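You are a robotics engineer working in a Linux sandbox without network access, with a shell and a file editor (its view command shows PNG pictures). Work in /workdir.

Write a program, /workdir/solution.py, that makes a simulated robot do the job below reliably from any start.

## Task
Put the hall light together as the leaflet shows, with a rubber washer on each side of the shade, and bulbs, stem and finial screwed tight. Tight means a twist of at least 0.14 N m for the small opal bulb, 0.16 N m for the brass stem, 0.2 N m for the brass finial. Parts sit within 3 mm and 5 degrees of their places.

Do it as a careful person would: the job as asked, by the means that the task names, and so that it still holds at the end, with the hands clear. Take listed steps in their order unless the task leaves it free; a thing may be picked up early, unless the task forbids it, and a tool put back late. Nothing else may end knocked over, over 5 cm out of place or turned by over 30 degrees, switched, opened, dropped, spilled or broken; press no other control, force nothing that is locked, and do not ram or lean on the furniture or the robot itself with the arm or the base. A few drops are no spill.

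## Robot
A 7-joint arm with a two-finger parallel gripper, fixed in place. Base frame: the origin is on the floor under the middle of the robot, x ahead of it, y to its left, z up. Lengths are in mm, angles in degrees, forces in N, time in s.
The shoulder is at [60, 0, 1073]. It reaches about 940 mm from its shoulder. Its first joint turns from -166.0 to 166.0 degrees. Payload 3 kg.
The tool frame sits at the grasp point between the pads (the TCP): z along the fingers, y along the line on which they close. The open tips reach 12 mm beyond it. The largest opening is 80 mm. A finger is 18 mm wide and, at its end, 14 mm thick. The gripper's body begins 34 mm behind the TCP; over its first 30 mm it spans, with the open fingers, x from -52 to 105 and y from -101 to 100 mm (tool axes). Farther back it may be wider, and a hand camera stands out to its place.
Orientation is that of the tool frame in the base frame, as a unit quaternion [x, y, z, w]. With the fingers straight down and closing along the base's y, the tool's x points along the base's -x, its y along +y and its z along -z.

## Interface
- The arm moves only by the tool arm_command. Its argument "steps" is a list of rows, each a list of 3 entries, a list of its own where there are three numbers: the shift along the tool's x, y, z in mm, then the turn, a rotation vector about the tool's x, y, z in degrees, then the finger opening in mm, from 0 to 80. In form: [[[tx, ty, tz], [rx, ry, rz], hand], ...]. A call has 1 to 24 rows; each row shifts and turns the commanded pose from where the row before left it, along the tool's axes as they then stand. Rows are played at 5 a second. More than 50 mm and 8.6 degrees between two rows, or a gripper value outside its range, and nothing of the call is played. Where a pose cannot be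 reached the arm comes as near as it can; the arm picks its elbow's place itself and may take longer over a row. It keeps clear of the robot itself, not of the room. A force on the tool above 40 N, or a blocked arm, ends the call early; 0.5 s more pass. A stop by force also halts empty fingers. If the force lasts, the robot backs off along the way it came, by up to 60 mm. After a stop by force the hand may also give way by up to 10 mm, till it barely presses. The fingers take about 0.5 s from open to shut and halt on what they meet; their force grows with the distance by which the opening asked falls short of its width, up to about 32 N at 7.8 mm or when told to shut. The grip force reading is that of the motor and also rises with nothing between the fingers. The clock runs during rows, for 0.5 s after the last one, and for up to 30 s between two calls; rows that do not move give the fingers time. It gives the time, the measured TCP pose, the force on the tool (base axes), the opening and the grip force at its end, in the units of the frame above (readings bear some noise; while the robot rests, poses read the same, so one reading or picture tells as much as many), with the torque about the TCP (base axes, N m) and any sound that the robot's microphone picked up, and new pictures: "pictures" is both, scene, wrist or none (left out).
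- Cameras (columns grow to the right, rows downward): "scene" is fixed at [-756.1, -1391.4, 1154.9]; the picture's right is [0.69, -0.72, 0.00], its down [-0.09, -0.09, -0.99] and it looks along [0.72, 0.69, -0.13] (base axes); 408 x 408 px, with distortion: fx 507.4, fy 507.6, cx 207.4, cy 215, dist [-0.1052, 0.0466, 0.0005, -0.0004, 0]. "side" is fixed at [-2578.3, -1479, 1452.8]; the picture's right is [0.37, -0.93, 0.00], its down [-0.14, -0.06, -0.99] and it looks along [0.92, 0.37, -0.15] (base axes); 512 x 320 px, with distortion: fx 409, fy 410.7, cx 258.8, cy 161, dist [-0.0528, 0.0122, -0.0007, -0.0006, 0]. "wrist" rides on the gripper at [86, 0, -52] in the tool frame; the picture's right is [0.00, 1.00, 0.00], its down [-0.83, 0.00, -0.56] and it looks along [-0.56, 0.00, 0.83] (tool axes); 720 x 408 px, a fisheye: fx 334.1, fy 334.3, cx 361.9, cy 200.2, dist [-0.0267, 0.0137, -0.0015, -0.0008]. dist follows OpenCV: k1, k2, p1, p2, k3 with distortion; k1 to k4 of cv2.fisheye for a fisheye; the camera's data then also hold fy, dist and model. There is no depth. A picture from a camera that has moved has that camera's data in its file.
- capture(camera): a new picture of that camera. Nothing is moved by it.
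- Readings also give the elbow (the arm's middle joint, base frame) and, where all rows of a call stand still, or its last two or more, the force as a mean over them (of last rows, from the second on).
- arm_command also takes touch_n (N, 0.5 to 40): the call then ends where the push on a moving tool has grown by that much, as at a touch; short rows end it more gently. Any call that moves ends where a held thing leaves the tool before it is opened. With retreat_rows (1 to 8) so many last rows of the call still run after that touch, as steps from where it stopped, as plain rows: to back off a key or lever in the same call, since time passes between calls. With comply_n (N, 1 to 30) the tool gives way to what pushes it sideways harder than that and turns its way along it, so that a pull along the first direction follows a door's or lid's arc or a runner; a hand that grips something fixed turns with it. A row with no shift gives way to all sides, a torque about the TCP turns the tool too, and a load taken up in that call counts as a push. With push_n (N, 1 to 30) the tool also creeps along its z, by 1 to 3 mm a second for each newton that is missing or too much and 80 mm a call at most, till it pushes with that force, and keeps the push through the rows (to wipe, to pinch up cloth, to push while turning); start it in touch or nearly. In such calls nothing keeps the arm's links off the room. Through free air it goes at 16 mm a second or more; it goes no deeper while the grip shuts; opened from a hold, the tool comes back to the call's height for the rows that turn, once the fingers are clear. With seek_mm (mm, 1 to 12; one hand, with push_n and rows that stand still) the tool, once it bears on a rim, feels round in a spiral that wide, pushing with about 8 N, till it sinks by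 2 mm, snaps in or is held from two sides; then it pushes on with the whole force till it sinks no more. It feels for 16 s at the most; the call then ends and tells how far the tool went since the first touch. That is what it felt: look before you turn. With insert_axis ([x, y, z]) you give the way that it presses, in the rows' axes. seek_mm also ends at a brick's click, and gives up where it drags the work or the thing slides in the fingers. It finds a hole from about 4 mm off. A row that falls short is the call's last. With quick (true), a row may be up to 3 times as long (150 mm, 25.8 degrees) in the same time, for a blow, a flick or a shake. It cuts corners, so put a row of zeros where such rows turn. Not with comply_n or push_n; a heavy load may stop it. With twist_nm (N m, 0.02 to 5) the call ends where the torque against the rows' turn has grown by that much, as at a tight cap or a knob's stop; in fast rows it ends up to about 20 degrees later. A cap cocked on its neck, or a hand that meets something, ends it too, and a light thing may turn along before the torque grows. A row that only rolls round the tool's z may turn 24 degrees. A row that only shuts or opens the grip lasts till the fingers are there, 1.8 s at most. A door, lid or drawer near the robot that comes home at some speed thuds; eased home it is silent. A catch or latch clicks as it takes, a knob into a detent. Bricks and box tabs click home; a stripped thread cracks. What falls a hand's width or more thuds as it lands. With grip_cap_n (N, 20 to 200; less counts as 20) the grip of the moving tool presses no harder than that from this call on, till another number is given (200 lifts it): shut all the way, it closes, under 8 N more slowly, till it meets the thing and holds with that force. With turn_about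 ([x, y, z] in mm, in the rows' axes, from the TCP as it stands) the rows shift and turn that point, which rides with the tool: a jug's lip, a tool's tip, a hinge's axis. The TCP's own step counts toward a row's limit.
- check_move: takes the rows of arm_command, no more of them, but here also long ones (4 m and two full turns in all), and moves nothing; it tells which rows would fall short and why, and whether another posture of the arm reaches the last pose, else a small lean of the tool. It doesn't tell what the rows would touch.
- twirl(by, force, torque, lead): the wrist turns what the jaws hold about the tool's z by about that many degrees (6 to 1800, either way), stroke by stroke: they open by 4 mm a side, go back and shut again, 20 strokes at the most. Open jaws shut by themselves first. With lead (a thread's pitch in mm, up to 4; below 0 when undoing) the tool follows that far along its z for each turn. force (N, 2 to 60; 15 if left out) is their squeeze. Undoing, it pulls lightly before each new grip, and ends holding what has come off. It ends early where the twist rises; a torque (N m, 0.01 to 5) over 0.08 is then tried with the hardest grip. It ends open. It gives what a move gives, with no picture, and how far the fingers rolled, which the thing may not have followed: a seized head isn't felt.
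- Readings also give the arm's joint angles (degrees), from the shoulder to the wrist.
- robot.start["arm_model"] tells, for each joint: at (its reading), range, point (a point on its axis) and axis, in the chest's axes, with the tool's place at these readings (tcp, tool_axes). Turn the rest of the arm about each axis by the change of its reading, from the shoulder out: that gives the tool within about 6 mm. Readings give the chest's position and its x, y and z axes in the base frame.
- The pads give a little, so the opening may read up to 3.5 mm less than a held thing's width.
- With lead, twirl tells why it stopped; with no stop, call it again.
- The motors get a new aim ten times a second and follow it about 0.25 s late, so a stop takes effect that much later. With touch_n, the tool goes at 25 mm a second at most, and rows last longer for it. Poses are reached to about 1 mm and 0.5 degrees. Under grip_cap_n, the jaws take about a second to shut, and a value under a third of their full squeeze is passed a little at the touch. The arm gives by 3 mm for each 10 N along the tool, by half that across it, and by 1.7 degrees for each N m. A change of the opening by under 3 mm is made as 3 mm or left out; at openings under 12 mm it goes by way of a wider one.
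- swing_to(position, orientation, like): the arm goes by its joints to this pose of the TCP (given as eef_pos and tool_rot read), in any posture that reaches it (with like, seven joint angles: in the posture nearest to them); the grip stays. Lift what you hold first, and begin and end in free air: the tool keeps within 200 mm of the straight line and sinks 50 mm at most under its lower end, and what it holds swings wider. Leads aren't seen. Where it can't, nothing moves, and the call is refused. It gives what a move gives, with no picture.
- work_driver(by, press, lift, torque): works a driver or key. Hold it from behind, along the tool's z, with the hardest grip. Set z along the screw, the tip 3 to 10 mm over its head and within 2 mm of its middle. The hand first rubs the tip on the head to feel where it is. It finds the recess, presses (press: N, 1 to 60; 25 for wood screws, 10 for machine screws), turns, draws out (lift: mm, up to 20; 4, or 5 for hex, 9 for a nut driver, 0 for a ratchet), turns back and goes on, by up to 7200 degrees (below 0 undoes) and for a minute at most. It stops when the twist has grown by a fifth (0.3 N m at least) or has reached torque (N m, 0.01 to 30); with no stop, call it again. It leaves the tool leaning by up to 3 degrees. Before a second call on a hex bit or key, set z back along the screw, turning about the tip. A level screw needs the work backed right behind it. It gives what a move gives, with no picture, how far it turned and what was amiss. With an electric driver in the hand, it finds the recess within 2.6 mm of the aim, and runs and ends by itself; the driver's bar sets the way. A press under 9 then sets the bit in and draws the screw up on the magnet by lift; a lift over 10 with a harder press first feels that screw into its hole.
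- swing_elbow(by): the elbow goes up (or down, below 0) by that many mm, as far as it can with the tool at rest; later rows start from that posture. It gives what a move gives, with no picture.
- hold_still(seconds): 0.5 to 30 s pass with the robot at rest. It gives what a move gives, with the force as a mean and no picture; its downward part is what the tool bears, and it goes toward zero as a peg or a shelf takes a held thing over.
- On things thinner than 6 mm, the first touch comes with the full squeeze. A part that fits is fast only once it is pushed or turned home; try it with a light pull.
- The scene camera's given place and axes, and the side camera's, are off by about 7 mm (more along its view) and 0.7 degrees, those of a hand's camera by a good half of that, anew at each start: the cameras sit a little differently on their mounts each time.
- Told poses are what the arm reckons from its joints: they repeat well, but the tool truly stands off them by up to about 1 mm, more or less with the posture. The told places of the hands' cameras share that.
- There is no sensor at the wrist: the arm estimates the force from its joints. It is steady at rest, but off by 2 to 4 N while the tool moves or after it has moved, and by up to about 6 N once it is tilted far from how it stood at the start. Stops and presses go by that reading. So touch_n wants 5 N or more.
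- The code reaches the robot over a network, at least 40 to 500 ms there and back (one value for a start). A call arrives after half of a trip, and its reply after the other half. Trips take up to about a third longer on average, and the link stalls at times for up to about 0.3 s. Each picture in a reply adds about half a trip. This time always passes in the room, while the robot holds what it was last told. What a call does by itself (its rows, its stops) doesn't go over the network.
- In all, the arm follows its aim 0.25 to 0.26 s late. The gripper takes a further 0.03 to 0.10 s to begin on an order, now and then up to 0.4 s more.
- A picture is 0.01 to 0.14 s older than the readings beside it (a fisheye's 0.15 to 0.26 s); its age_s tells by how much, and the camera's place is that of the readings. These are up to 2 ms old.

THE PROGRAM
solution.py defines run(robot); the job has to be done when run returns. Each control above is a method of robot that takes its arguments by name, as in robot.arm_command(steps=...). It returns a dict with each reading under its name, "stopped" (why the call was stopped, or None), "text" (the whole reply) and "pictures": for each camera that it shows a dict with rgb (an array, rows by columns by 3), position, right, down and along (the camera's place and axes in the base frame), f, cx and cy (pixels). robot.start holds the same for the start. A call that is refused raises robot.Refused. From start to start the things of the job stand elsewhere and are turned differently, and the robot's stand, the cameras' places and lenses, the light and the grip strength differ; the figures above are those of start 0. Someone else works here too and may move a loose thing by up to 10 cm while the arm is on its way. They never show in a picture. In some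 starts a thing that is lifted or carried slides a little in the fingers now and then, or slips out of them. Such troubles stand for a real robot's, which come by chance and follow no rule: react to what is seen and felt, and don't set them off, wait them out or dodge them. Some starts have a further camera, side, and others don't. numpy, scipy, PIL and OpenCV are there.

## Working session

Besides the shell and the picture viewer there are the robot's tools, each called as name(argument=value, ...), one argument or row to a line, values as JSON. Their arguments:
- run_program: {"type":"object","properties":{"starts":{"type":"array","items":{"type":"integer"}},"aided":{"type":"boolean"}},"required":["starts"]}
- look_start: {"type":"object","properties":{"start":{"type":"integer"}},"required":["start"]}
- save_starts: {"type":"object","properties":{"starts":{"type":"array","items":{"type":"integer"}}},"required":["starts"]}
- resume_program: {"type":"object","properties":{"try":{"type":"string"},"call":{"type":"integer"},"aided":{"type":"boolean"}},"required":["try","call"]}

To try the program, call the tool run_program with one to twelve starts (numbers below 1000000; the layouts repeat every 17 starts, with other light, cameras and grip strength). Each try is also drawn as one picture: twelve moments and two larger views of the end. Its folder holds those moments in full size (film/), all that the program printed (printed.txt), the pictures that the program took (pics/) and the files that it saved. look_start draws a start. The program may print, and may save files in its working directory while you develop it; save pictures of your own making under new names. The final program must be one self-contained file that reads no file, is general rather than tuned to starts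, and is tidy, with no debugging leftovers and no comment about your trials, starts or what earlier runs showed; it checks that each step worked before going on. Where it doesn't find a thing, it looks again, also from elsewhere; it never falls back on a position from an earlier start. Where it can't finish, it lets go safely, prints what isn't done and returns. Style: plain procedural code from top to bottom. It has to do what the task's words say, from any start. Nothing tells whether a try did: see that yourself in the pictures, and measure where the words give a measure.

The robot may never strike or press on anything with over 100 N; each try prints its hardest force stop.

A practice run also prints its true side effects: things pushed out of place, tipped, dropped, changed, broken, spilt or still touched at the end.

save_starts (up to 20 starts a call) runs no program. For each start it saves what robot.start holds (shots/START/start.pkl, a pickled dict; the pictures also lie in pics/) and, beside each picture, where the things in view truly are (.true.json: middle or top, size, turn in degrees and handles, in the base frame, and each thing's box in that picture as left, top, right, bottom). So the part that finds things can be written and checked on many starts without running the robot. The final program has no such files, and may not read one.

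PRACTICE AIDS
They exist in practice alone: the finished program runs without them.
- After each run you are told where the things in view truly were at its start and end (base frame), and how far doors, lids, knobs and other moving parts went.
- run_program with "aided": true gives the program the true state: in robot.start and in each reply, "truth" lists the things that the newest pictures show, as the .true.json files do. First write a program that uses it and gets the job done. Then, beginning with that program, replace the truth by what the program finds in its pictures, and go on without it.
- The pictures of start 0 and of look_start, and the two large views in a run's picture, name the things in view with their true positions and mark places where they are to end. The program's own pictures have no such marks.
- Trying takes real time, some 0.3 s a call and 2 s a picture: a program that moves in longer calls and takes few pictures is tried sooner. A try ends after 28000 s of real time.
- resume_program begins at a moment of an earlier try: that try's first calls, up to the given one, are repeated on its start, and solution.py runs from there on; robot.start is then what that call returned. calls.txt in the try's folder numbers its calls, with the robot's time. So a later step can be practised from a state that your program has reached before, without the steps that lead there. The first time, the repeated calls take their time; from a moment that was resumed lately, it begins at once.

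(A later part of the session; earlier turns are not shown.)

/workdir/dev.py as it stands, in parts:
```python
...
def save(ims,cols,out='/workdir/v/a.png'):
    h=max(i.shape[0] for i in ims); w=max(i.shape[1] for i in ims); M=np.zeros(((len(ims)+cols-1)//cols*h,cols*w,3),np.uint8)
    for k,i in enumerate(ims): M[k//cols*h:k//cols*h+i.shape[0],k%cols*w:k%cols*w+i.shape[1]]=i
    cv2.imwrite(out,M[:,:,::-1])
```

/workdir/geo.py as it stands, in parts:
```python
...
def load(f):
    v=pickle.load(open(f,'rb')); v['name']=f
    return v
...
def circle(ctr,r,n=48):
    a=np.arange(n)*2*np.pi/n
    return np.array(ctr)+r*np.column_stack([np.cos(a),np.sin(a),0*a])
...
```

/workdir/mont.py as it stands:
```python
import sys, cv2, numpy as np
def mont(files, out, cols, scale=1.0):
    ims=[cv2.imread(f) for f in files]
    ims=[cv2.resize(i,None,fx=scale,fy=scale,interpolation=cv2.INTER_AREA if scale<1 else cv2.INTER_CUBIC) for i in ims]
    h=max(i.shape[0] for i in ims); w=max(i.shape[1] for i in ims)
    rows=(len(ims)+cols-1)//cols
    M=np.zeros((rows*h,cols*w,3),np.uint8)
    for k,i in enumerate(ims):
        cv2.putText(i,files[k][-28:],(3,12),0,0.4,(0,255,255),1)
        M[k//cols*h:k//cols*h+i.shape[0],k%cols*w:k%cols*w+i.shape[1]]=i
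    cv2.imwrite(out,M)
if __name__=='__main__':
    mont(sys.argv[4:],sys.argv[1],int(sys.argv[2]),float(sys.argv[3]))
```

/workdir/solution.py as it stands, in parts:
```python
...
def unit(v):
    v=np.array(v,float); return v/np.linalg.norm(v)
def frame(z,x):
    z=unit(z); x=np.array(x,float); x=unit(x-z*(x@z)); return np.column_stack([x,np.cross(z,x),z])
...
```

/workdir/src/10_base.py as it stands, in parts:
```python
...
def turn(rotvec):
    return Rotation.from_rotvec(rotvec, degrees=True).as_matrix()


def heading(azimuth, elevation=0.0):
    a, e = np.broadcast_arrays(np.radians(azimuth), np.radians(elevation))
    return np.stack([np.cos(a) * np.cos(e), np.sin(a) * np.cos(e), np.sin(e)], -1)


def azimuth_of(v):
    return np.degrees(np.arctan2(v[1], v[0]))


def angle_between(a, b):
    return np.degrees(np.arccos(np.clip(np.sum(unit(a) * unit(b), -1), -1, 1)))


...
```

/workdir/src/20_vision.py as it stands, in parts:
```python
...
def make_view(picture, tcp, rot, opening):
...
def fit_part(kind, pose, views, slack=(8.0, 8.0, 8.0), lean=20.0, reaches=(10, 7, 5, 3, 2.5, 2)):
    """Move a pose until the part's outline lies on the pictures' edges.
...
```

```bash
cd /workdir; cat $(ls -d runs/* | tail -1)/printed.txt | head -60
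```

```text
go [-0.1 -0.1  0.3] [-0.09  0.33  0.16] 1.8 [-0.1, 0.3, -1.7]
zero [ 0.3  0.  -0.1] [0.08 0.14 0.13] 2.8 [-0.1, 0.2, -1.2]
zero [ 0.3  0.  -0.1] [0.08 0.14 0.13] 3.8 [-0.2, 0.1, -1.5]
zero [ 0.3  0.  -0.1] [0.08 0.14 0.13] 4.8 [-0.1, 0.3, -1.2]
again [ 0.3  0.  -0.1] [0.08 0.14 0.13] 5.5 [-0.2, 0.2, -1.3]
again [-0.9  0.2  0.3] [-0.27 -0.31 -0.45] 6.3 [-1.0, 0.5, -1.3]
again [ 0.3 -0.5  0.1] [0.08 0.14 0.13] 7.1 [-0.5, 0.8, -0.8]
again [-0.3  0.4  0.1] [0.08 0.14 0.13] 7.9 [0.1, -0.6, -1.0]
+.3x [-0.3  0.4  0.1] [0.08 0.14 0.13] 8.7 [0.1, -0.6, -1.0]
+.3x [ 1.   0.2 -0.1] [0.08 0.14 0.13] 9.5 [-0.1, -0.3, -0.8]
+.3x [0.9 0.3 0. ] [0.08 0.14 0.13] 10.3 [-0.3, -0.1, -0.9]
+.3x [1.  0.3 0. ] [0.08 0.14 0.13] 11.1 [0.0, -0.2, -1.0]
+.3x [0.9 0.3 0. ] [0.08 0.14 0.13] 11.9 [-0.1, -0.4, -0.9]
-.3x [0.9 0.3 0. ] [0.08 0.14 0.13] 12.7 [-0.1, -0.3, -0.8]
-.3x [1.  0.3 0. ] [0.08 0.14 0.13] 13.5 [0.0, -0.3, -0.8]
-.3x [1.  0.3 0. ] [0.08 0.14 0.13] 14.3 [-0.2, -0.1, -0.8]
-.3x [0.9 0.3 0. ] [0.08 0.14 0.13] 15.1 [-0.1, -0.2, -0.8]
-.3x [-0.3  0.5  0.3] [0.08 0.14 0.13] 15.8 [-0.3, -0.3, -0.7]
+.5y [0.2 0.9 0.2] [0.08 0.14 0.13] 16.6 [-0.4, -0.6, -1.2]
+.5y [0.3 0.9 0.3] [0.08 0.14 0.13] 17.4 [-0.2, -0.7, -1.2]
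+.5y [0.3 0.9 0.3] [0.08 0.14 0.13] 18.2 [-0.2, -0.5, -1.2]
+.5y [0.2 2.5 0.1] [0.08 0.14 0.13] 19.0 [-0.7, -1.0, -1.7]
-.5y [0.2 2.4 0.1] [0.08 0.14 0.13] 19.8 [-0.7, -1.0, -1.8]
-.5y [0.5 0.9 0.1] [0.08 0.14 0.13] 20.6 [-0.1, 1.4, -0.7]
-.5y [0.4 1.  0.1] [0.08 0.14 0.13] 21.4 [-0.1, 1.5, -0.8]
-.5y [-0.5  0.3  0.2] [0.08 0.14 0.13] 22.2 [0.9, 2.2, -1.7]
-10z [ -0.4   0.5 -10.8] [0.08 0.14 0.13] 23.0 [-0.2, 0.3, 0.3]
-10z [ -0.1   0.5 -20.6] [0.08 0.14 0.13] 23.8 [0.0, 0.9, -0.7]
-10z [  0.    0.9 -30.7] [0.08 0.14 0.13] 24.6 [-0.5, -0.6, -0.2]
+10z [ -0.2   0.4 -20.2] [0.08 0.14 0.13] 25.4 [-0.9, 0.5, -2.4]
+10z [ -0.8   0.4 -11.1] [0.08 0.14 0.13] 26.1 [0.1, -0.2, -2.6]
+10z [-0.5  0.1 -0.9] [0.08 0.14 0.13] 26.9 [-0.4, -0.1, -2.7]
back [-0.6 -1.2 -0.1] [ 0.12 -0.44  0.27] 30.3 [0.0, 0.7, 0.9]
 again [0.3 0.9 0.2] [-0.15  0.55 -0.09] 31.1 [0.4, -0.9, 0.1]
back [-0.3 -0.3  0.7] [0.   0.   0.02] 35.5 [0.0, 1.6, -0.4]
 again [ 0.4  0.5 -0.6] [-0.03  0.11  0.02] 36.3 [0.1, 1.0, -0.3]
back [ 0.2 -0.6  0.3] [-0.25  0.05  0.38] 41.5 [0.4, 0.8, -1.0]
 again [ 0.6 -0.5  0.6] [ 0.2 -0.3 -0.2] 42.3 [0.1, 0.8, -1.8]
time_s: 46.3
eef_pos: [499.7, 399.8, 949.7]
tool_rot: [0.985, 0.174, 0.0, 0.001]
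wrist_force: [-0.1, 1.1, -2.6]
ft_torque: [-0.13, -0.02, -0.03]
opening: 80.0
grasp_force: 0.0
joint angles: [-8.5, 26.5, 54.4, 115.0, -27.4, 52.2, -139.6]
elbow: [252.0, 39.0, 1334.0]
chest position: [0.1, 0.1, 1073.2]
chest axes: [[1.0, 0.0, 0.0], [0.0, 1.0, 0.0], [0.0, 0.0, 1.0]]
time_s: 47.6
eef_pos: [499.7, 399.9, 950.1]
tool_rot: [0.985, 0.174, 0.0, 0.001]
wrist_force: [0.2, 0.3, -1.0]
ft_torque: [0.06, 0.14, -0.05]
opening: 80.0
grasp_force: 0.0
joint angles: [10.1, 19.1, 33.8, 115.9, -14.1, 49.0, -148.2]
elbow: [218.0, 75.1, 1348.9]
out of reach, approached as far as the arm can: row 1
chest position: [0.1, 0.1, 1073.2]
```

```bash
cd /workdir; cat > src/30_arm.py <<'E'


# ---------------------------------------------------------------- the arm

SHOULDER = np.array([60.0, 0.0, 1073.0])
FINGERS_DOWN = np.diag([-1.0, 1.0, -1.0])


def tool_axes(lean, yaw):
    """Fingers down, turned by yaw about the vertical, then tipped by the level rotation vector lean."""
    return turn(np.append(lean, 0.0)) @ turn(yaw * UP) @ FINGERS_DOWN


def lean_and_yaw(tcp, rot):
    """The inverse of tool_axes, with the yaw on the branch that the last joint can reach."""
    lean = unit(np.cross(-UP, rot[:, 2]))[:2] * angle_between(-UP, rot[:, 2])
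    yaw = azimuth_of(-(turn(np.append(-lean, 0.0)) @ rot)[:, 0])
    outward = azimuth_of(tcp - SHOULDER)
    return lean, outward + (yaw - outward + 135) % 360 - 135


def upright(tcp, roll):
    """Fingers down, with the camera rolled by that much from the robot's side of the hand."""
    return tool_axes(np.zeros(2), azimuth_of(tcp - SHOULDER) + roll)


def path_through(poses, mm=40.0, degrees=7.5):
    """The poses one row apart that lead from the first given pose through the others."""
    path = []
    for (tcp0, rot0), (tcp1, rot1) in zip(poses, poses[1:]):
        (lean0, yaw0), (lean1, yaw1) = lean_and_yaw(tcp0, rot0), lean_and_yaw(tcp1, rot1)
        swing = np.hypot(np.linalg.norm(lean1 - lean0), yaw1 - yaw0)
        count = int(np.ceil(max(np.linalg.norm(tcp1 - tcp0) / mm, swing / degrees, 1e-3)))
        for s in np.arange(1, count + 1) / count:
            path.append((tcp0 + s * (tcp1 - tcp0), tool_axes(lean0 + s * (lean1 - lean0), yaw0 + s * (yaw1 - yaw0))))
    return path


def rows_for(start, path):
    rows = []
    for (tcp0, rot0), (tcp1, rot1) in zip([start] + path, path):
        spin = Rotation.from_matrix(rot0.T @ rot1).as_rotvec(degrees=True)
        rows.append([((tcp1 - tcp0) @ rot0).tolist(), spin.tolist(), float(job.hand)])
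    return rows


def read(reply, resync=False):
    """Keep a reply's readings. After a stop the commanded pose is where the tool stands."""
    job.reply = reply
    job.tcp = np.array(reply["eef_pos"], float)
    job.rot = Rotation.from_quat(reply["tool_rot"]).as_matrix()
    job.opening = reply["opening"]
    if resync or reply["stopped"] or np.linalg.norm(job.tcp - job.aim[0]) > 8:
        job.aim = (job.tcp, job.rot)
    return reply


def move(*poses, mm=40.0, degrees=7.5, rest=0, **options):
    """Go through the poses, then stand for so many rows. Returns False where the move was stopped."""
    path = path_through([job.aim, *poses], mm, degrees)
    path += (path or [job.aim])[-1:] * rest
    while path:
        batch, path = path[:24], path[24:]
        rows = rows_for(job.aim, batch)
        job.aim = batch[-1]
        if read(job.robot.arm_command(steps=rows, **options))["stopped"]:
            return False
    return True


def shift(offset, **options):
    return move((job.aim[0] + offset, job.aim[1]), **options)


def fingers(opening, **options):
    job.hand = min(opening, 80.0)
    move(rest=2, **options)


def look():
    """A picture from the hand camera; the arm must have come to rest."""
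    reply = job.robot.capture(camera="wrist")
    return make_view(reply["pictures"]["wrist"], job.tcp, job.rot, job.opening)
E
cat > devhook.py <<'E'


# ---- development hooks
import pickle as _pk, types as _ty
np.set_printoptions(suppress=True,precision=2,linewidth=200)
_D=dict(n=0,pic=0,last={},verbose=True)
_SKIP=('time_s','eef_pos','tool_rot','wrist_force','ft_torque','opening','grasp_force','joint angles','elbow','chest position','chest axes','pictures','mean force',"joints allow a turn about the tool's z of")
def _wrap(robot):
    def mk(name):
        def f(**kw):
            _D['n']+=1
            try: r=getattr(robot,name)(**kw)
            except robot.Refused as e:
                print('#%d REFUSED'%_D['n'],name,e); raise
            o={k:(len(v) if k=='steps' else v) for k,v in kw.items()}
            extra=[l for l in r['text'].split('\n') if l.split(':')[0] not in _SKIP]
            if 'eef_pos' in r and name!='capture':
                _D['r']=r
                R=Rotation.from_quat(r['tool_rot']).as_matrix()
                print('#%d %.0fs'%(_D['n'],r['time_s']),name[:5],o,'h',kw['steps'][-1][2] if 'steps' in kw else '',r['eef_pos'],'tilt %.0f'%angle_between(R[:,2],-UP),'F',r['wrist_force'],'T',r['ft_torque'],'op',r['opening'],r['grasp_force'],'J',[round(j) for j in r['joint angles']],extra or '')
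            elif name!='capture': print('#%d'%_D['n'],name,extra)
            if r.get('pictures') and 'wrist' in r['pictures']:
                p=dict(r['pictures']['wrist']); q=_D['r']; p.update(tcp=np.array(q['eef_pos']),R=Rotation.from_quat(q['tool_rot']).as_matrix(),opening=q['opening'],truth=r.get('truth'),mount=job.mount.copy())
                _pk.dump(p,open('p%03d.pkl'%_D['n'],'wb'))
                ch=[]
                for t in r.get('truth') or []:
                    k=(t['name'],tuple(t['centre']),t['yaw'],t['tilt'])
                    if k not in _D['last']: ch.append('%s %s y%d t%d'%(t['name'].split()[-1],[int(c) for c in t['centre']],t['yaw'],t['tilt']))
                    _D['last'][k]=1
                print('#%d picture'%_D['n'],'; '.join(ch))
            return r
        return f
    _D['r']=robot.start
    return _ty.SimpleNamespace(start=robot.start,Refused=robot.Refused,**{n:mk(n) for n in ('arm_command','capture','check_move','twirl','swing_to','swing_elbow','hold_still')})
_run=run
def run(robot):
    _run(_wrap(robot))
E
cat > kin.py <<'E'
def forward(joints):
    model = job.model
    rot = np.tile(np.eye(3), (len(joints), 1, 1))
    origin = np.zeros((len(joints), 3))
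    axes, points = [], []
    for i in range(7):
        axis, point = unit(model["axis"][i]), np.array(model["point"][i])
        axes.append(rot @ axis)
        points.append(origin + rot @ point)
        rot = rot @ turn(np.outer(joints[:, i] - model["at"][i], axis))
        origin = points[-1] - rot @ point
    return origin + rot @ np.array(model["tcp"]), rot @ np.array(model["tool_axes"]).T, np.stack(axes, 1), np.stack(points, 1)
E
cat > m.py <<'E'
def begin(robot):
    job.robot=robot; job.hand=80; read(robot.start,True); job.mount=np.array([2.04,2.19,0.93,0.15,0.12,-0.33])
def held(kind,local):
    v=look()
    pose,q=fit_part(kind,(job.tcp+job.rot@local[0],job.rot@local[1]),[v],slack=(3,3,3),lean=8)
    loc=((pose[0]-job.tcp)@job.rot,pose[1]@job.rot); print('held',kind,pose,q,'grip in tool',loc[0]+PARTS[kind]['grip']*loc[1],loc[1]); return loc
def setting(local,foot,az):
    R=frame(UP,heading(az))@frame(local[1],np.array([1.,0,0])).T
    return foot-R@local[0],R
def run(robot):
    begin(robot)
    foot,ax=np.array([382.42,376.78,763.74]),unit([-0.31,-0.92,0.22]); G=foot+56*ax
    R=frame(heading(azimuth_of(-ax),-55),-ax)
    move((G-R[:,2]*60+UP*60,R),(G-R[:,2]*50,R),rest=2); look(); fingers(62)
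    move((G,R),mm=15,rest=1); fingers(0); look()
    local=((foot-G)@R,ax@R)
    shift(UP*80,mm=20)
    S=np.array([540.3,265.5,786])
    p,R=setting(local,S+UP*15,120); move((p+UP*30,R),(p,R),rest=2)
    local=held('bulb',local)
    p,R=setting(local,S+UP*5,120); move((p,R),rest=2); held('bulb',local)
    shift(-UP*30,mm=3,touch_n=6); move(rest=2); held('bulb',local)
    fingers(62); look(); move((job.aim[0]-job.aim[1][:,2]*60,job.aim[1]),rest=2); look()
E
cat src/[1-3]*.py m.py devhook.py > solution.py; cat > last.sh <<'E'
ls -d /workdir/runs/*_start* | sort -V | tail -${1:-1}
E
```

```text
(no output)
```

run_program(
  starts=[4],
  aided=true,
)

```text
start 4: the program ran to its end; ended at 31 s after 20 calls; force stops 0; side effects: none; picture: runs/007_start4/film.png
truly, at the start (base frame, mm): rubber shade washer middle [510.0, 410.0, 762.0], turned -90.0 degrees; stepped glass shade middle [518.0, -67.0, 811.0], turned -56.0 degrees; rubber shade washer middle [510.0, 480.0, 762.0], turned -90.0 degrees; brass trim disc middle [610.0, 495.0, 765.0], turned -90.0 degrees; small opal bulb middle [370.0, 340.0, 772.0], turned 113.0 degrees; small opal bulb middle [478.0, 578.0, 772.0], turned 87.0 degrees; brass stem middle [441.0, 384.0, 764.0], turned 165.0 degrees; brass finial middle [564.0, 551.0, 768.0], turned -109.0 degrees; hall light pan middle [540.0, 220.0, 769.0], turned -90.0 degrees; hall light board middle [510.0, 220.0, 763.0], turned -90.0 degrees
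truly, at the end (base frame, mm): rubber shade washer middle [510.0, 410.0, 762.0], turned -90.0 degrees; stepped glass shade middle [518.0, -67.0, 811.0], turned -56.0 degrees; rubber shade washer middle [510.0, 480.0, 762.0], turned -90.0 degrees; brass trim disc middle [610.0, 495.0, 765.0], turned -90.0 degrees; small opal bulb middle [493.0, 204.0, 778.0], turned -113.0 degrees; small opal bulb middle [478.0, 578.0, 772.0], turned 87.0 degrees; brass stem middle [441.0, 384.0, 764.0], turned 165.0 degrees; brass finial middle [564.0, 551.0, 768.0], turned -109.0 degrees; hall light pan middle [540.0, 220.0, 769.0], turned -90.0 degrees; hall light board middle [510.0, 220.0, 763.0], turned -90.0 degrees; hall light leaflet middle [828.0, 205.0, 873.0], turned -86.0 degrees
ilt 35 F [-0.6, 0.8, -0.1] T [0.02, -0.1, 0.05] op 46.1 24.8 J [138, -66, -121, 142, -136, 25, -125] 
#7 picture bulb [370, 341, 772] y114 t77
#8 16s arm_c {'steps': 4} h 0.0 [365.4, 325.6, 855.9] tilt 35 F [-0.4, 1.4, -2.3] T [0.02, -0.03, -0.08] op 46.1 24.6 J [132, -53, -110, 148, -120, 19, -129] 
#9 21s arm_c {'steps': 24} h 0.0 [463.9, 291.0, 872.8] tilt 18 F [-1.3, 1.9, -1.5] T [-0.29, -0.21, 0.01] op 46.1 25.0 J [139, -47, -101, 137, -83, 60, 17] 
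#10 25s arm_c {'steps': 22} h 0.0 [525.8, 269.8, 885.1] tilt 36 F [-1.2, -0.6, -1.7] T [-0.02, -0.19, 0.03] op 46.1 24.8 J [164, -35, -120, 122, -72, 74, 119] ['out of reach, approached as far as the arm can: row 16 (row 16: joint 1, 7 at its end (1 is at the shoulder); short by 3.0 mm and 6.0 degrees)']
#11 picture bulb [521, 269, 869] y152 t16; leaflet [828, 205, 873] y-86 t0
held bulb (array([508.66, 267.77, 833.27]), array([0.3 , 0.06, 0.95])) 0.4478061612091917 grip in tool [-0.03  0.6  -1.97] [-0.72 -0.   -0.7 ]
#12 26s arm_c {'steps': 6} h 0.0 [526.4, 269.2, 884.9] tilt 36 F [-0.5, -0.4, -1.5] T [-0.11, -0.19, 0.01] op 46.1 24.7 J [164, -35, -120, 122, -72, 74, 119] ['out of reach, approached as far as the arm can: row 1 (row 1: joint 1, 7 at its end (1 is at the shoulder); short by 11.0 mm and 7.0 degrees)']
#13 picture bulb [522, 268, 869] y152 t16
held bulb (array([509.09, 267.25, 833.37]), array([0.3 , 0.07, 0.95])) 0.46103539627589535 grip in tool [ 0.14  0.53 -2.47] [-0.71 -0.01 -0.7 ]
#14 28s arm_c {'steps': 10, 'touch_n': 6} h 0.0 [527.5, 267.9, 877.0] tilt 36 F [-0.3, -0.1, 0.2] T [0.05, -0.09, 0.08] op 46.1 25.4 J [164, -36, -120, 122, -72, 74, 119] ['out of reach, approached as far as the arm can: row 4 (row 4: joint 1, 7 at its end (1 is at the shoulder); short by 5.0 mm and 1.0 degrees)']
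#15 28s arm_c {'steps': 2} h 0.0 [527.2, 268.2, 877.4] tilt 36 F [-0.5, -0.4, -0.2] T [0.0, -0.16, 0.1] op 46.1 25.2 J [164, -36, -120, 122, -72, 74, 119] 
#16 picture bulb [523, 267, 862] y152 t17
held bulb (array([509.93, 266.05, 825.9 ]), array([0.29, 0.08, 0.95])) 0.4800247279080478 grip in tool [ 0.4   0.72 -2.77] [-0.7  -0.   -0.71]
#17 30s arm_c {'steps': 2} h 62.0 [527.2, 268.2, 877.4] tilt 36 F [-0.4, -0.3, 0.1] T [0.01, -0.15, 0.09] op 62.1 0.1 J [164, -36, -120, 122, -72, 74, 119] 
#18 picture bulb [493, 204, 778] y-113 t77
#19 31s arm_c {'steps': 4} h 62.0 [508.1, 298.0, 926.6] tilt 36 F [-0.1, -1.8, -1.8] T [0.1, -0.18, 0.05] op 62.1 0.1 J [162, -35, -111, 121, -68, 80, 118] 
#20 picture
```

```bash
cd /workdir; R=$(sh last.sh); echo $R; head -14 $R/printed.txt; python3 mont.py v/a.png 3 0.9 $(ls $R/pics/*wrist.png | tail -6)
```

```text
/workdir/runs/007_start4
#1 5s arm_c {'steps': 24} h 80.0 [366.6, 261.1, 944.9] tilt 25 F [-0.5, 0.7, 0.3] T [-0.02, -0.17, 0.02] op 80.0 0.1 J [79, -23, -47, 167, -7, 10, -140] 
#2 10s arm_c {'steps': 14} h 80.0 [355.9, 297.8, 816.6] tilt 35 F [-0.7, 2.6, 0.7] T [-0.17, -0.06, 0.04] op 80.0 0.1 J [130, -58, -116, 149, -131, 20, -127] 
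#3 picture washer [510, 410, 762] y-90 t0; shade [518, -67, 811] y-56 t0; washer [510, 480, 762] y-90 t0; disc [610, 495, 765] y-90 t0; bulb [370, 340, 772] y113 t77; bulb [478, 578, 772] y87 t77; stem [441, 384, 764] y165 t84; finial [564, 551, 768] y-109 t0; board [510, 220, 763] y-90 t0; pan [540, 220, 769] y-90 t0
#4 11s arm_c {'steps': 2} h 62.0 [355.9, 297.9, 816.6] tilt 35 F [0.1, 2.7, -0.3] T [-0.1, 0.06, 0.05] op 62.0 0.0 J [130, -58, -116, 149, -131, 21, -126] 
#5 13s arm_c {'steps': 5} h 62.0 [365.9, 324.8, 775.8] tilt 35 F [-0.4, 0.7, 0.1] T [0.01, -0.14, 0.02] op 62.0 0.1 J [138, -66, -121, 142, -136, 25, -125] 
#6 14s arm_c {'steps': 2} h 0.0 [365.4, 325.2, 775.8] tilt 35 F [-0.6, 0.8, -0.1] T [0.02, -0.1, 0.05] op 46.1 24.8 J [138, -66, -121, 142, -136, 25, -125] 
#7 picture bulb [370, 341, 772] y114 t77
#8 16s arm_c {'steps': 4} h 0.0 [365.4, 325.6, 855.9] tilt 35 F [-0.4, 1.4, -2.3] T [0.02, -0.03, -0.08] op 46.1 24.6 J [132, -53, -110, 148, -120, 19, -129] 
#9 21s arm_c {'steps': 24} h 0.0 [463.9, 291.0, 872.8] tilt 18 F [-1.3, 1.9, -1.5] T [-0.29, -0.21, 0.01] op 46.1 25.0 J [139, -47, -101, 137, -83, 60, 17] 
#10 25s arm_c {'steps': 22} h 0.0 [525.8, 269.8, 885.1] tilt 36 F [-1.2, -0.6, -1.7] T [-0.02, -0.19, 0.03] op 46.1 24.8 J [164, -35, -120, 122, -72, 74, 119] ['out of reach, approached as far as the arm can: row 16 (row 16: joint 1, 7 at its end (1 is at the shoulder); short by 3.0 mm and 6.0 degrees)']
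#11 picture bulb [521, 269, 869] y152 t16; leaflet [828, 205, 873] y-86 t0
held bulb (array([508.66, 267.77, 833.27]), array([0.3 , 0.06, 0.95])) 0.4478061612091917 grip in tool [-0.03  0.6  -1.97] [-0.72 -0.   -0.7 ]
#12 26s arm_c {'steps': 6} h 0.0 [526.4, 269.2, 884.9] tilt 36 F [-0.5, -0.4, -1.5] T [-0.11, -0.19, 0.01] op 46.1 24.7 J [164, -35, -120, 122, -72, 74, 119] ['out of reach, approached as far as the arm can: row 1 (row 1: joint 1, 7 at its end (1 is at the shoulder); short by 11.0 mm and 7.0 degrees)']
#13 picture bulb [522, 268, 869] y152 t16
```

View /workdir/v/a.png

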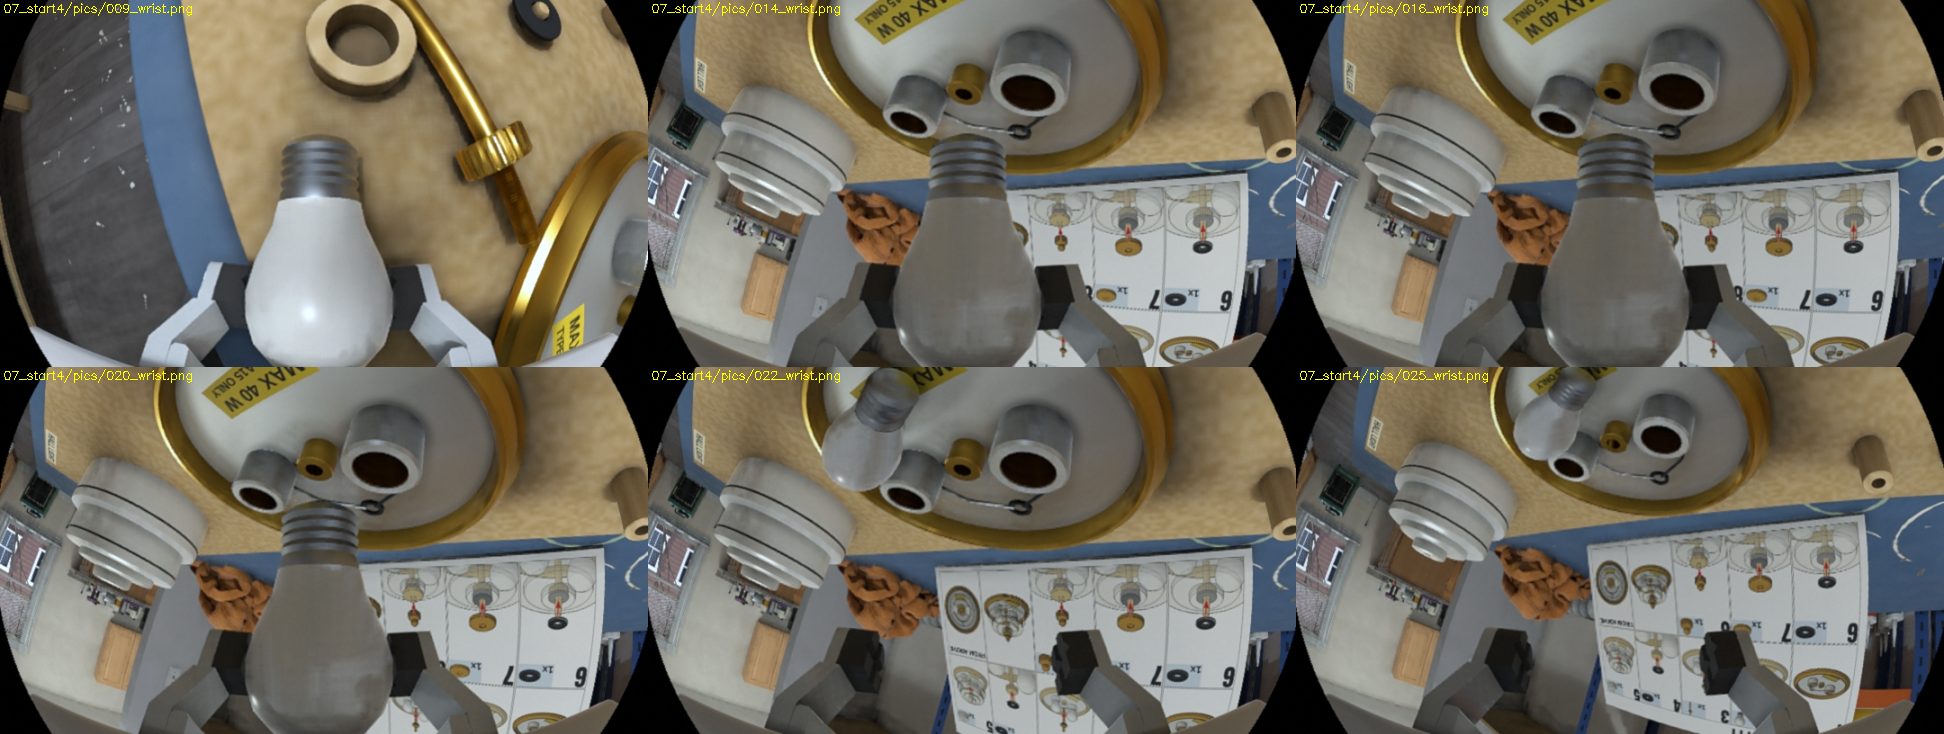

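```bash
cd /workdir; cat > m.py <<'E'
def run(robot):
    job.robot=robot; job.hand=80; read(robot.start,True)
    c=robot.start['pictures']['scene']; print(c['position'],c['along'])
    p=c['position']+c['along']*520; p[2]=max(p[2]-60,930); print(p)
    import pickle
    for k,roll in enumerate((-60,-15,30,75,120,165)):
        move((p,upright(p,roll)),rest=2)
        r=dict(robot.capture(camera='scene')['pictures']['scene']); r.update(tcp=job.tcp,R=job.rot); pickle.dump(r,open('h%d.pkl'%k,'wb'))
E
cat src/[1-3]*.py m.py devhook.py > solution.py; for s in 7 8 9 10 11 2; do cat shots/$s/pics/000_scene.json | cut -c1-150; echo; done
```

```text
{"position": [398.8, 499.3, 1450.6], "right": [-0.4859, 0.874, 0.0], "down": [0.8648, 0.4808, -0.1451], "along": [-0.1268, -0.0705, -0.9894], "f": 176

{"position": [398.4, 647.5, 1452.4], "right": [-0.8398, 0.5429, 0.0], "down": [0.506, 0.7827, -0.3623], "along": [-0.1967, -0.3043, -0.9321], "f": 203

{"position": [401.0, 496.8, 1292.5], "right": [-0.9581, -0.2864, 0.0], "down": [-0.2625, 0.8784, -0.3995], "along": [0.1144, -0.3827, -0.9168], "f": 1

{"position": [220.2, 646.2, 1452.7], "right": [-0.9992, -0.039, 0.0], "down": [-0.0346, 0.8868, -0.4609], "along": [0.018, -0.4605, -0.8875], "f": 176

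{"position": [55.4, 646.5, 1295.0], "right": [-0.5495, -0.8355, 0.0], "down": [-0.5109, 0.3361, -0.7912], "along": [0.661, -0.4348, -0.6116], "f": 202

{"position": [223.4, 645.5, 1454.0], "right": [-0.7934, -0.6087, 0.0], "down": [-0.4431, 0.5776, -0.6856], "along": [0.4173, -0.5439, -0.728], "f": 21
```

```bash
cd /workdir; sed -i 's/p=c\[.position.\]+c\[.along.\]\*520; p\[2\]=max(p\[2\]-60,930); print(p)/p=np.array([360,430,1130.])/; s/(-60,-15,30,75,120,165)/(-75,-30,10,55,100,145)/' m.py; cat src/[1-3]*.py m.py devhook.py > solution.py
```

```text
(no output)
```

run_program(
  starts=[11],
  aided=true,
)

```text
start 11: the program ran to its end; ended at 17 s after 12 calls; force stops 0; side effects: none; picture: runs/008_start11/film.png
truly, at the start (base frame, mm): rubber shade washer middle [610.0, 510.0, 762.0], turned -90.0 degrees; stepped glass shade middle [676.0, 54.0, 811.0], turned -172.0 degrees; rubber shade washer middle [610.0, 580.0, 762.0], turned -90.0 degrees; brass trim disc middle [710.0, 595.0, 765.0], turned -90.0 degrees; small opal bulb middle [459.0, 465.0, 773.0], turned -98.0 degrees; small opal bulb middle [510.0, 595.0, 792.0], turned -90.0 degrees; brass stem middle [694.0, 478.0, 764.0], turned -66.0 degrees; brass finial middle [515.0, 664.0, 768.0], turned 124.0 degrees
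truly, at the end (base frame, mm): rubber shade washer middle [610.0, 510.0, 762.0], turned -90.0 degrees; stepped glass shade middle [676.0, 54.0, 811.0], turned -172.0 degrees; rubber shade washer middle [610.0, 580.0, 762.0], turned -90.0 degrees; brass trim disc middle [710.0, 595.0, 765.0], turned -90.0 degrees; small opal bulb middle [459.0, 465.0, 773.0], turned -98.0 degrees; small opal bulb middle [510.0, 595.0, 792.0], turned -90.0 degrees; brass stem middle [694.0, 478.0, 764.0], turned -66.0 degrees; brass finial middle [515.0, 664.0, 768.0], turned 124.0 degrees
[  55.4  646.5 1295. ] [ 0.66 -0.43 -0.61]
#1 3s arm_c {'steps': 14} h 80.0 [359.8, 430.2, 1130.7] tilt 0 F [-0.5, 0.9, 1.0] T [-0.38, -0.23, -0.06] op 80.1 0.1 J [10, -9, 43, 117, 6, 70, 70] 
#3 6s arm_c {'steps': 8} h 80.0 [360.2, 429.8, 1130.9] tilt 0 F [-0.2, 1.0, -0.3] T [-0.17, -0.17, 0.04] op 80.1 0.0 J [13, -8, 40, 117, 6, 70, 26] 
#5 8s arm_c {'steps': 8} h 80.0 [360.0, 429.9, 1130.7] tilt 0 F [-2.4, 0.8, -0.5] T [-0.17, -0.32, -0.13] op 80.1 0.1 J [17, -8, 37, 117, 5, 70, -14] 
#7 11s arm_c {'steps': 8} h 80.0 [360.0, 430.1, 1130.6] tilt 0 F [-0.6, -0.5, 0.1] T [-0.17, -0.27, 0.19] op 80.1 0.0 J [20, -7, 34, 117, 4, 70, -58] 
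#9 14s arm_c {'steps': 9} h 80.0 [360.1, 430.1, 1130.8] tilt 0 F [-2.1, 0.2, 1.0] T [-0.24, -0.14, 0.02] op 80.1 0.0 J [23, -7, 31, 117, 4, 70, -103] 
#11 16s arm_c {'steps': 8} h 80.0 [359.8, 430.2, 1130.6] tilt 0 F [-1.0, 1.6, 0.2] T [-0.3, -0.25, -0.07] op 80.1 0.1 J [26, -7, 28, 117, 3, 69, -148]
```

```bash
cd /workdir; R=$(sh last.sh); cat > t3.py <<E
from dev import *
ims=[]
for k in range(6):
    v=pickle.load(open('$R/h%d.pkl'%k,'rb')); A=np.column_stack([v['right'],v['down'],v['along']])
    eye=(v['position']-v['tcp'])@v['R']; print(eye)
    plane=0 if abs(eye[1])>abs(eye[0]) else 1
    a,z=np.meshgrid(np.arange(-150,150,.5),np.arange(-250,30,.5)); P=np.zeros(a.shape+(3,)); P[...,plane]=a; P[...,2]=z
    q=((v['tcp']+P@v['R'].T)-v['position'])@A
    uv=cv2.projectPoints(q.reshape(-1,3),np.zeros(3),np.zeros(3),np.array([[v['f'],0,v['cx']],[0,v['fy'],v['cy']],[0,0,1]]),np.array(v['dist']))[0].reshape(a.shape+(2,)).astype(np.float32)
    im=cv2.remap(v['rgb'],uv,None,cv2.INTER_CUBIC)
    for x in range(-150,150,25):
        for zz in range(-250,30,25): cv2.circle(im,((x+150)*2,(zz+250)*2),2 if x%50 or zz%50 else 3,(255,0,0) if x and zz else (0,255,0),-1)
    cv2.putText(im,'xy'[plane]+str(eye.round()),(5,15),0,.5,(255,255,0)); ims.append(im)
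save(ims,3)
E
python3 t3.py
```

```text
[ 359.96   99.96 -163.95]
[ 185.22  325.15 -163.6 ]
[ -68.9   367.48 -164.02]
[-307.16  212.75 -164.4 ]
[-366.97  -66.72 -165.87]
[-210.62 -307.8  -165.45]
```

View /workdir/v/a.png

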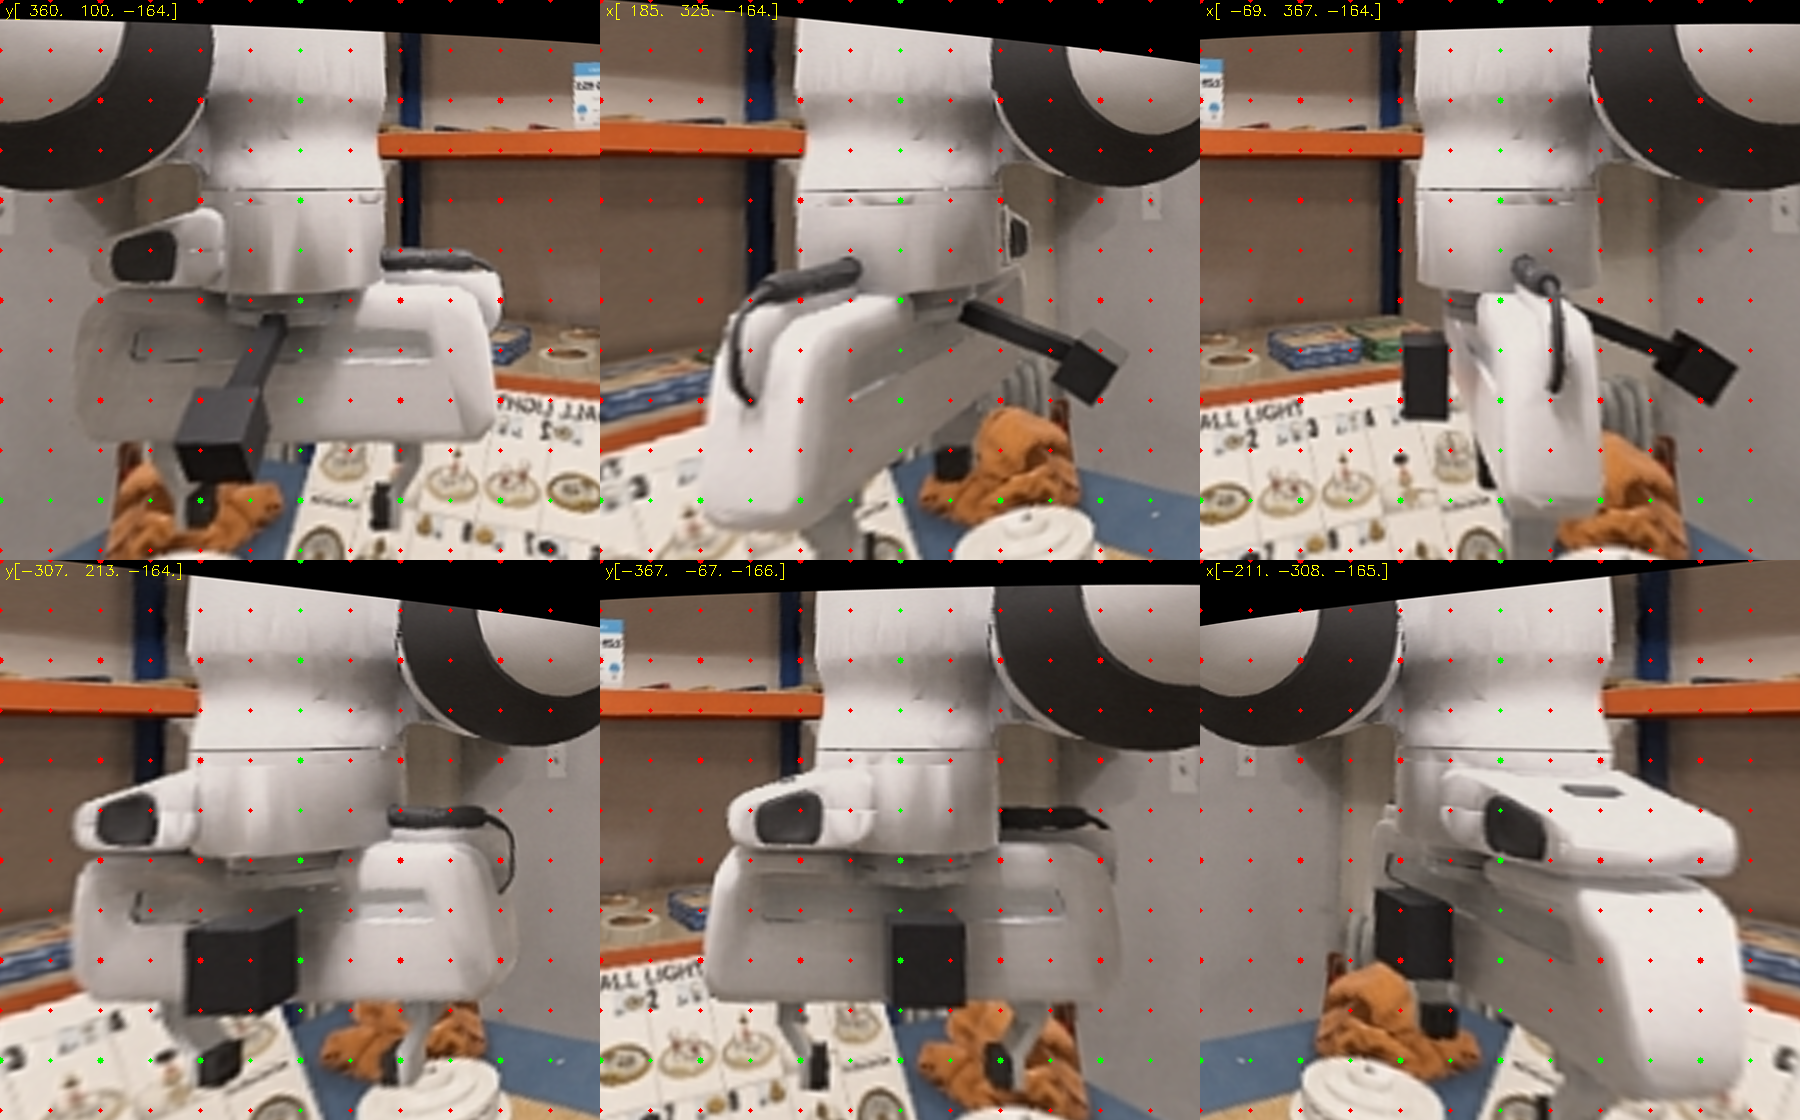

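```bash
cd /workdir; cat >> src/30_arm.py <<'E'


def forward(joints):
    """Tool poses for rows of joint angles, with the joints' axes and a point on each."""
    model = job.robot.start["arm_model"]
    rot = np.tile(np.eye(3), (len(joints), 1, 1))
    origin = np.tile(np.array(job.robot.start["chest position"], float), (len(joints), 1))
    axes, points = [], []
    for i in range(7):
        axis, point = unit(model["axis"][i]), np.array(model["point"][i])
        axes.append(rot @ axis)
        points.append(origin + rot @ point)
        rot = rot @ turn(np.outer(joints[:, i] - model["at"][i], axis))
        origin = points[-1] - rot @ point
    tool = Rotation.from_matrix(np.array(model["tool_axes"]).T).as_matrix()
    return origin + rot @ np.array(model["tcp"]), rot @ tool, np.stack(axes, 1), np.stack(points, 1)


def postures(poses):
    """Elbow-up joint angles for tool poses, and by how many mm each falls short."""
    tcp, rot = (np.array(column) for column in zip(*poses))
    joints = np.tile([0.0, 25.0, 0.0, 110.0, 0.0, 45.0, 0.0], (len(poses), 1))
    joints[:, 0] = [azimuth_of(p - SHOULDER) for p in tcp]
    joints[:, 6] = joints[:, 0] - [lean_and_yaw(*pose)[1] for pose in poses]
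    for _ in range(40):
        at, facing, axes, points = forward(joints)
        error = np.hstack([tcp - at, 200 * Rotation.from_matrix(rot @ facing.transpose(0, 2, 1)).as_rotvec()])
        rates = np.concatenate([np.cross(axes, at[:, None] - points), 200 * axes], 2)
        rates[:, 2] = 0
        step = np.degrees(np.linalg.solve(rates @ rates.transpose(0, 2, 1) + 150 * np.eye(7), rates @ error[..., None]))
        joints += step[..., 0] / np.maximum(1, np.abs(step).max(1) / 15)
        joints[:, 3] = np.maximum(joints[:, 3], 27)
    return joints, np.linalg.norm(error, axis=1)
E
cat > t4.py <<'E'
from dev import *
job.robot=SimpleNamespace(start=pickle.load(open('shots/4/start.pkl','rb')))
q=np.array([[138, -66, -121, 142, -136, 25, -125],[10, -9, 43, 117, 6, 70, 70.]]); print(forward(q)[0])
for name,z,sg in (('pick',772,1),('place',850,-1)):
  for th in (0,25,40):
    print(name,'tilt',th)
    for r in (400,500,600,700,780,840,885):
        p=np.array([60+r,0,z]); As=list(range(-180,180,30))
        poses=[(p,frame(heading(A,th-89.99),sg*heading(A))) for A in As]
        J,e=postures(poses)
        print('  r',r,' '.join('%4d:%s'%(A,'%4d,%3d,%4d'%(j[4],j[5],j[6]) if x<2 else '     --      ') for A,j,x in zip(As,J,e))[:230]) if (e<2).any() and (th or r==600) else None
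E
python3 t4.py
```

```text
[[ 369.27  325.55  776.72]
 [ 357.57  428.68 1131.19]]
pick tilt 0
  r 600 -180:   0, 28,   0 -150:   0, 28, -29 -120:   0, 28, -59  -90:   0, 28, -89  -60:   0, 28,-119  -30:   0, 28,-149    0:   0, 28,-179   30:   0, 28,-210   60:   0, 28, 119   90:   0, 28,  89  120:   0, 28,  59  150:   0, 28,  29
pick tilt 25
  r 400 -180:   0, 44,   0 -150: -16, 42, -12 -120: -35, 36, -23  -90: -60, 29, -30  -60: -90, 21, -32  -30:-126, 13, -29    0:   0,-35,-180   30: 126, 13,-330   60:  90, 21,  32   90:  60, 29,  30  120:  35, 36,  23  150:  16, 42,  12
  r 500 -180:   0, 54,   0 -150: -14, 52, -15 -120: -29, 44, -30  -90: -49, 33, -41  -60: -74, 22, -49  -30:-104, 10, -52    0:   0,-22,-180   30: 104, 10,-307   60:  74, 22,  49   90:  49, 33,  41  120:  29, 44,  30  150:  14, 52,  15
  r 600 -180:   0, 67,   0 -150: -12, 63, -19 -120: -25, 53, -36  -90: -40, 40, -52  -60: -58, 25, -66  -30: -76, 10, -80    0:   0,-10,-180   30:  76, 10,-279   60:  58, 25,  66   90:  40, 40,  52  120:  25, 53,  36  150:  12, 63,  19
  r 700 -180:   0, 89,   0 -150: -11, 82, -23 -120: -22, 67, -43  -90: -33, 50, -62  -60: -44, 32, -81  -30: -49, 15,-106    0:   0,  1,-179   30:  49, 15,-253   60:  43, 32,  81   90:  33, 50,  62  120:  22, 67,  43  150:  11, 82,  23
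  r 780 -180:     --       -150:     --       -120:     --        -90: -27, 64, -71  -60: -34, 41, -92  -30: -32, 23,-122    0:   0, 13,-179   30:  32, 23,-237   60:  34, 41,  92   90:  27, 64,  71  120:     --        150:     --      
  r 840 -180:     --       -150:     --       -120:     --        -90:     --        -60:     --        -30: -22, 34,-132    0:   0, 25,-179   30:  22, 34,-227   60:     --         90:     --        120:     --        150:     --      
pick tilt 40
  r 400 -180:   0, 64,   0 -150: -17, 61, -10 -120: -37, 53, -18  -90: -63, 44, -20  -60: -97, 36, -18  -30:-137, 31, -11    0:   0,-62,-180   30: 137, 31,-348   60:  97, 36,  18   90:  63, 44,  20  120:  37, 53,  18  150:  17, 61,  10
  r 500 -180:   0, 75,   0 -150: -16, 71, -14 -120: -34, 61, -25  -90: -58, 48, -31  -60: -89, 35, -30  -30:-129, 25, -23    0:   0,-47,-180   30: 129, 25,-336   60:  89, 35,  30   90:  58, 48,  31  120:  34, 61,  25  150:  16, 71,  14
  r 600 -180:   0, 91,   0 -150: -15, 85, -18 -120: -32, 70, -32  -90: -52, 53, -41  -60: -79, 36, -44  -30:-115, 20, -39    0:   0,-33,-180   30: 115, 20,-320   60:  79, 36,  44   90:  52, 53,  41  120:  32, 70,  32  150:  15, 85,  18
  r 700 -180:     --       -150:     --       -120: -30, 87, -42  -90: -46, 61, -52  -60: -68, 38, -59  -30: -95, 17, -61    0:   0,-21,-180   30:  95, 17,-298   60:  67, 38,  59   90:  46, 61,  52  120:  30, 87,  42  150:     --      
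  r 780 -180:     --       -150:     --       -120:     --        -90: -41, 75, -66  -60: -57, 43, -72  -30: -74, 18, -83    0:   0, -9,-180   30:  74, 18,-276   60:  57, 43,  72   90:  40, 75,  66  120:     --        150:     --      
  r 840 -180:     --       -150:     --       -120:     --        -90:     --        -60: -47, 53, -87  -30: -56, 22,-102    0:   0,  1,-179   30:  56, 22,-257   60:  47, 53,  87   90:     --        120:     --        150:     --      
  r 885 -180:     --       -150:     --       -120:     --        -90:     --        -60:     --        -30:     --          0:   0, 14,-180   30:     --         60:     --         90:     --        120:     --        150:     --      
place tilt 0
  r 600 -180:   0, 36,-180 -150:   0, 36,-209 -120:   0, 36, 120  -90:   0, 36,  90  -60:   0, 36,  60  -30:   0, 36,  30    0:   0, 36,   0   30:   0, 36, -30   60:   0, 36, -60   90:   0, 36, -90  120:   0, 36,-120  150:   0, 36,-150
place tilt 25
  r 400 -180:   0, 54,-180 -150: -13, 52,-195 -120: -28, 45, 149  -90: -46, 35, 135  -60: -69, 23, 124  -30: -99,  9, 120    0:   0,-20,   0   30:  99,  9,-120   60:  69, 23,-124   90:  46, 35,-135  120:  28, 45,-149  150:  13, 52,-164
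  r 500 -180:   0, 63,-180 -150: -12, 60,-198 -120: -25, 51, 144  -90: -41, 39, 129  -60: -58, 25, 114  -30: -79, 10, 101    0:   0,-11,   0   30:  79, 10,-101   60:  58, 25,-114   90:  40, 39,-129  120:  25, 51,-144  150:  12, 60,-161
  r 600 -180:   0, 73,-180 -150: -11, 70,-200 -120: -23, 60, 140  -90: -35, 46, 121  -60: -48, 29, 103  -30: -57, 13,  81    0:   0, -2,   0   30:  57, 13, -81   60:  48, 29,-103   90:  35, 46,-121  120:  23, 60,-140  150:  11, 70,-159
  r 700 -180:   0, 93,-180 -150: -11, 86,-204 -120: -21, 72, 134  -90: -30, 55, 114  -60: -38, 36,  93  -30: -38, 19,  64    0:   0,  7,   0   30:  38, 19, -64   60:  38, 36, -93   90:  30, 55,-114  120:  21, 72,-134  150:  11, 86,-155
  r 780 -180:     --       -150:     --       -120:     --        -90: -26, 68, 106  -60: -31, 45,  84  -30: -27, 27,  53    0:   0, 18,   0   30:  27, 27, -53   60:  31, 45, -84   90:  26, 68,-106  120:     --        150:     --      
  r 840 -180:     --       -150:     --       -120:     --        -90:     --        -60: -26, 60,  75  -30: -21, 37,  46    0:   0, 28,   0   30:  21, 37, -46   60:  26, 60, -75   90:     --        120:     --        150:     --      
place tilt 40
  r 400 -180:   0, 73,-180 -150: -15, 70,-192 -120: -33, 61, 156  -90: -55, 49, 148  -60: -85, 36, 145  -30:-125, 23, 152    0:   0,-49,   0   30: 125, 23,-152   60:  85, 36,-145   90:  55, 49,-148  120:  33, 61,-156  150:  15, 70,-167
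  r 500 -180:   0, 82,-180 -150: -15, 78,-195 -120: -32, 67, 150  -90: -52, 53, 141  -60: -79, 36, 136  -30:-117, 20, 141    0:   0,-37,   0   30: 117, 20,-141   60:  79, 36,-136   90:  52, 53,-141  120:  32, 67,-150  150:  15, 78,-164
  r 600 -180:   0, 96,-180 -150: -15, 90,-199 -120: -31, 76, 144  -90: -48, 57, 133  -60: -71, 37, 126  -30:-103, 18, 126    0:   0,-26,   0   30: 103, 18,-126   60:  71, 37,-126   90:  48, 57,-133  120:  30, 76,-144  150:  15, 90,-160
  r 700 -180:     --       -150:     --       -120: -30, 90, 135  -90: -44, 64, 123  -60: -62, 41, 114  -30: -84, 17, 106    0:   0,-15,   0   30:  84, 17,-106   60:  62, 41,-114   90:  44, 64,-123  120:  30, 90,-135  150:     --      
  r 780 -180:     --       -150:     --       -120:     --        -90: -40, 76, 112  -60: -54, 45, 102  -30: -66, 20,  88    0:   0, -5,   0   30:  66, 20, -88   60:  54, 45,-102   90:  40, 76,-112  120:     --        150:     --      
  r 840 -180:     --       -150:     --       -120:     --        -90:     --        -60: -46, 53,  91  -30: -51, 24,  73    0:   0,  4,   0   30:  51, 24, -73   60:  46, 53, -91   90:     --        120:     --        150:     --      
  r 885 -180:     --       -150:     --       -120:     --        -90:     --        -60:     --        -30: -39, 31,  59    0:   0, 14,   0   30:  39, 31, -59   60:     --         90:     --        120:     --        150:     --      
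```

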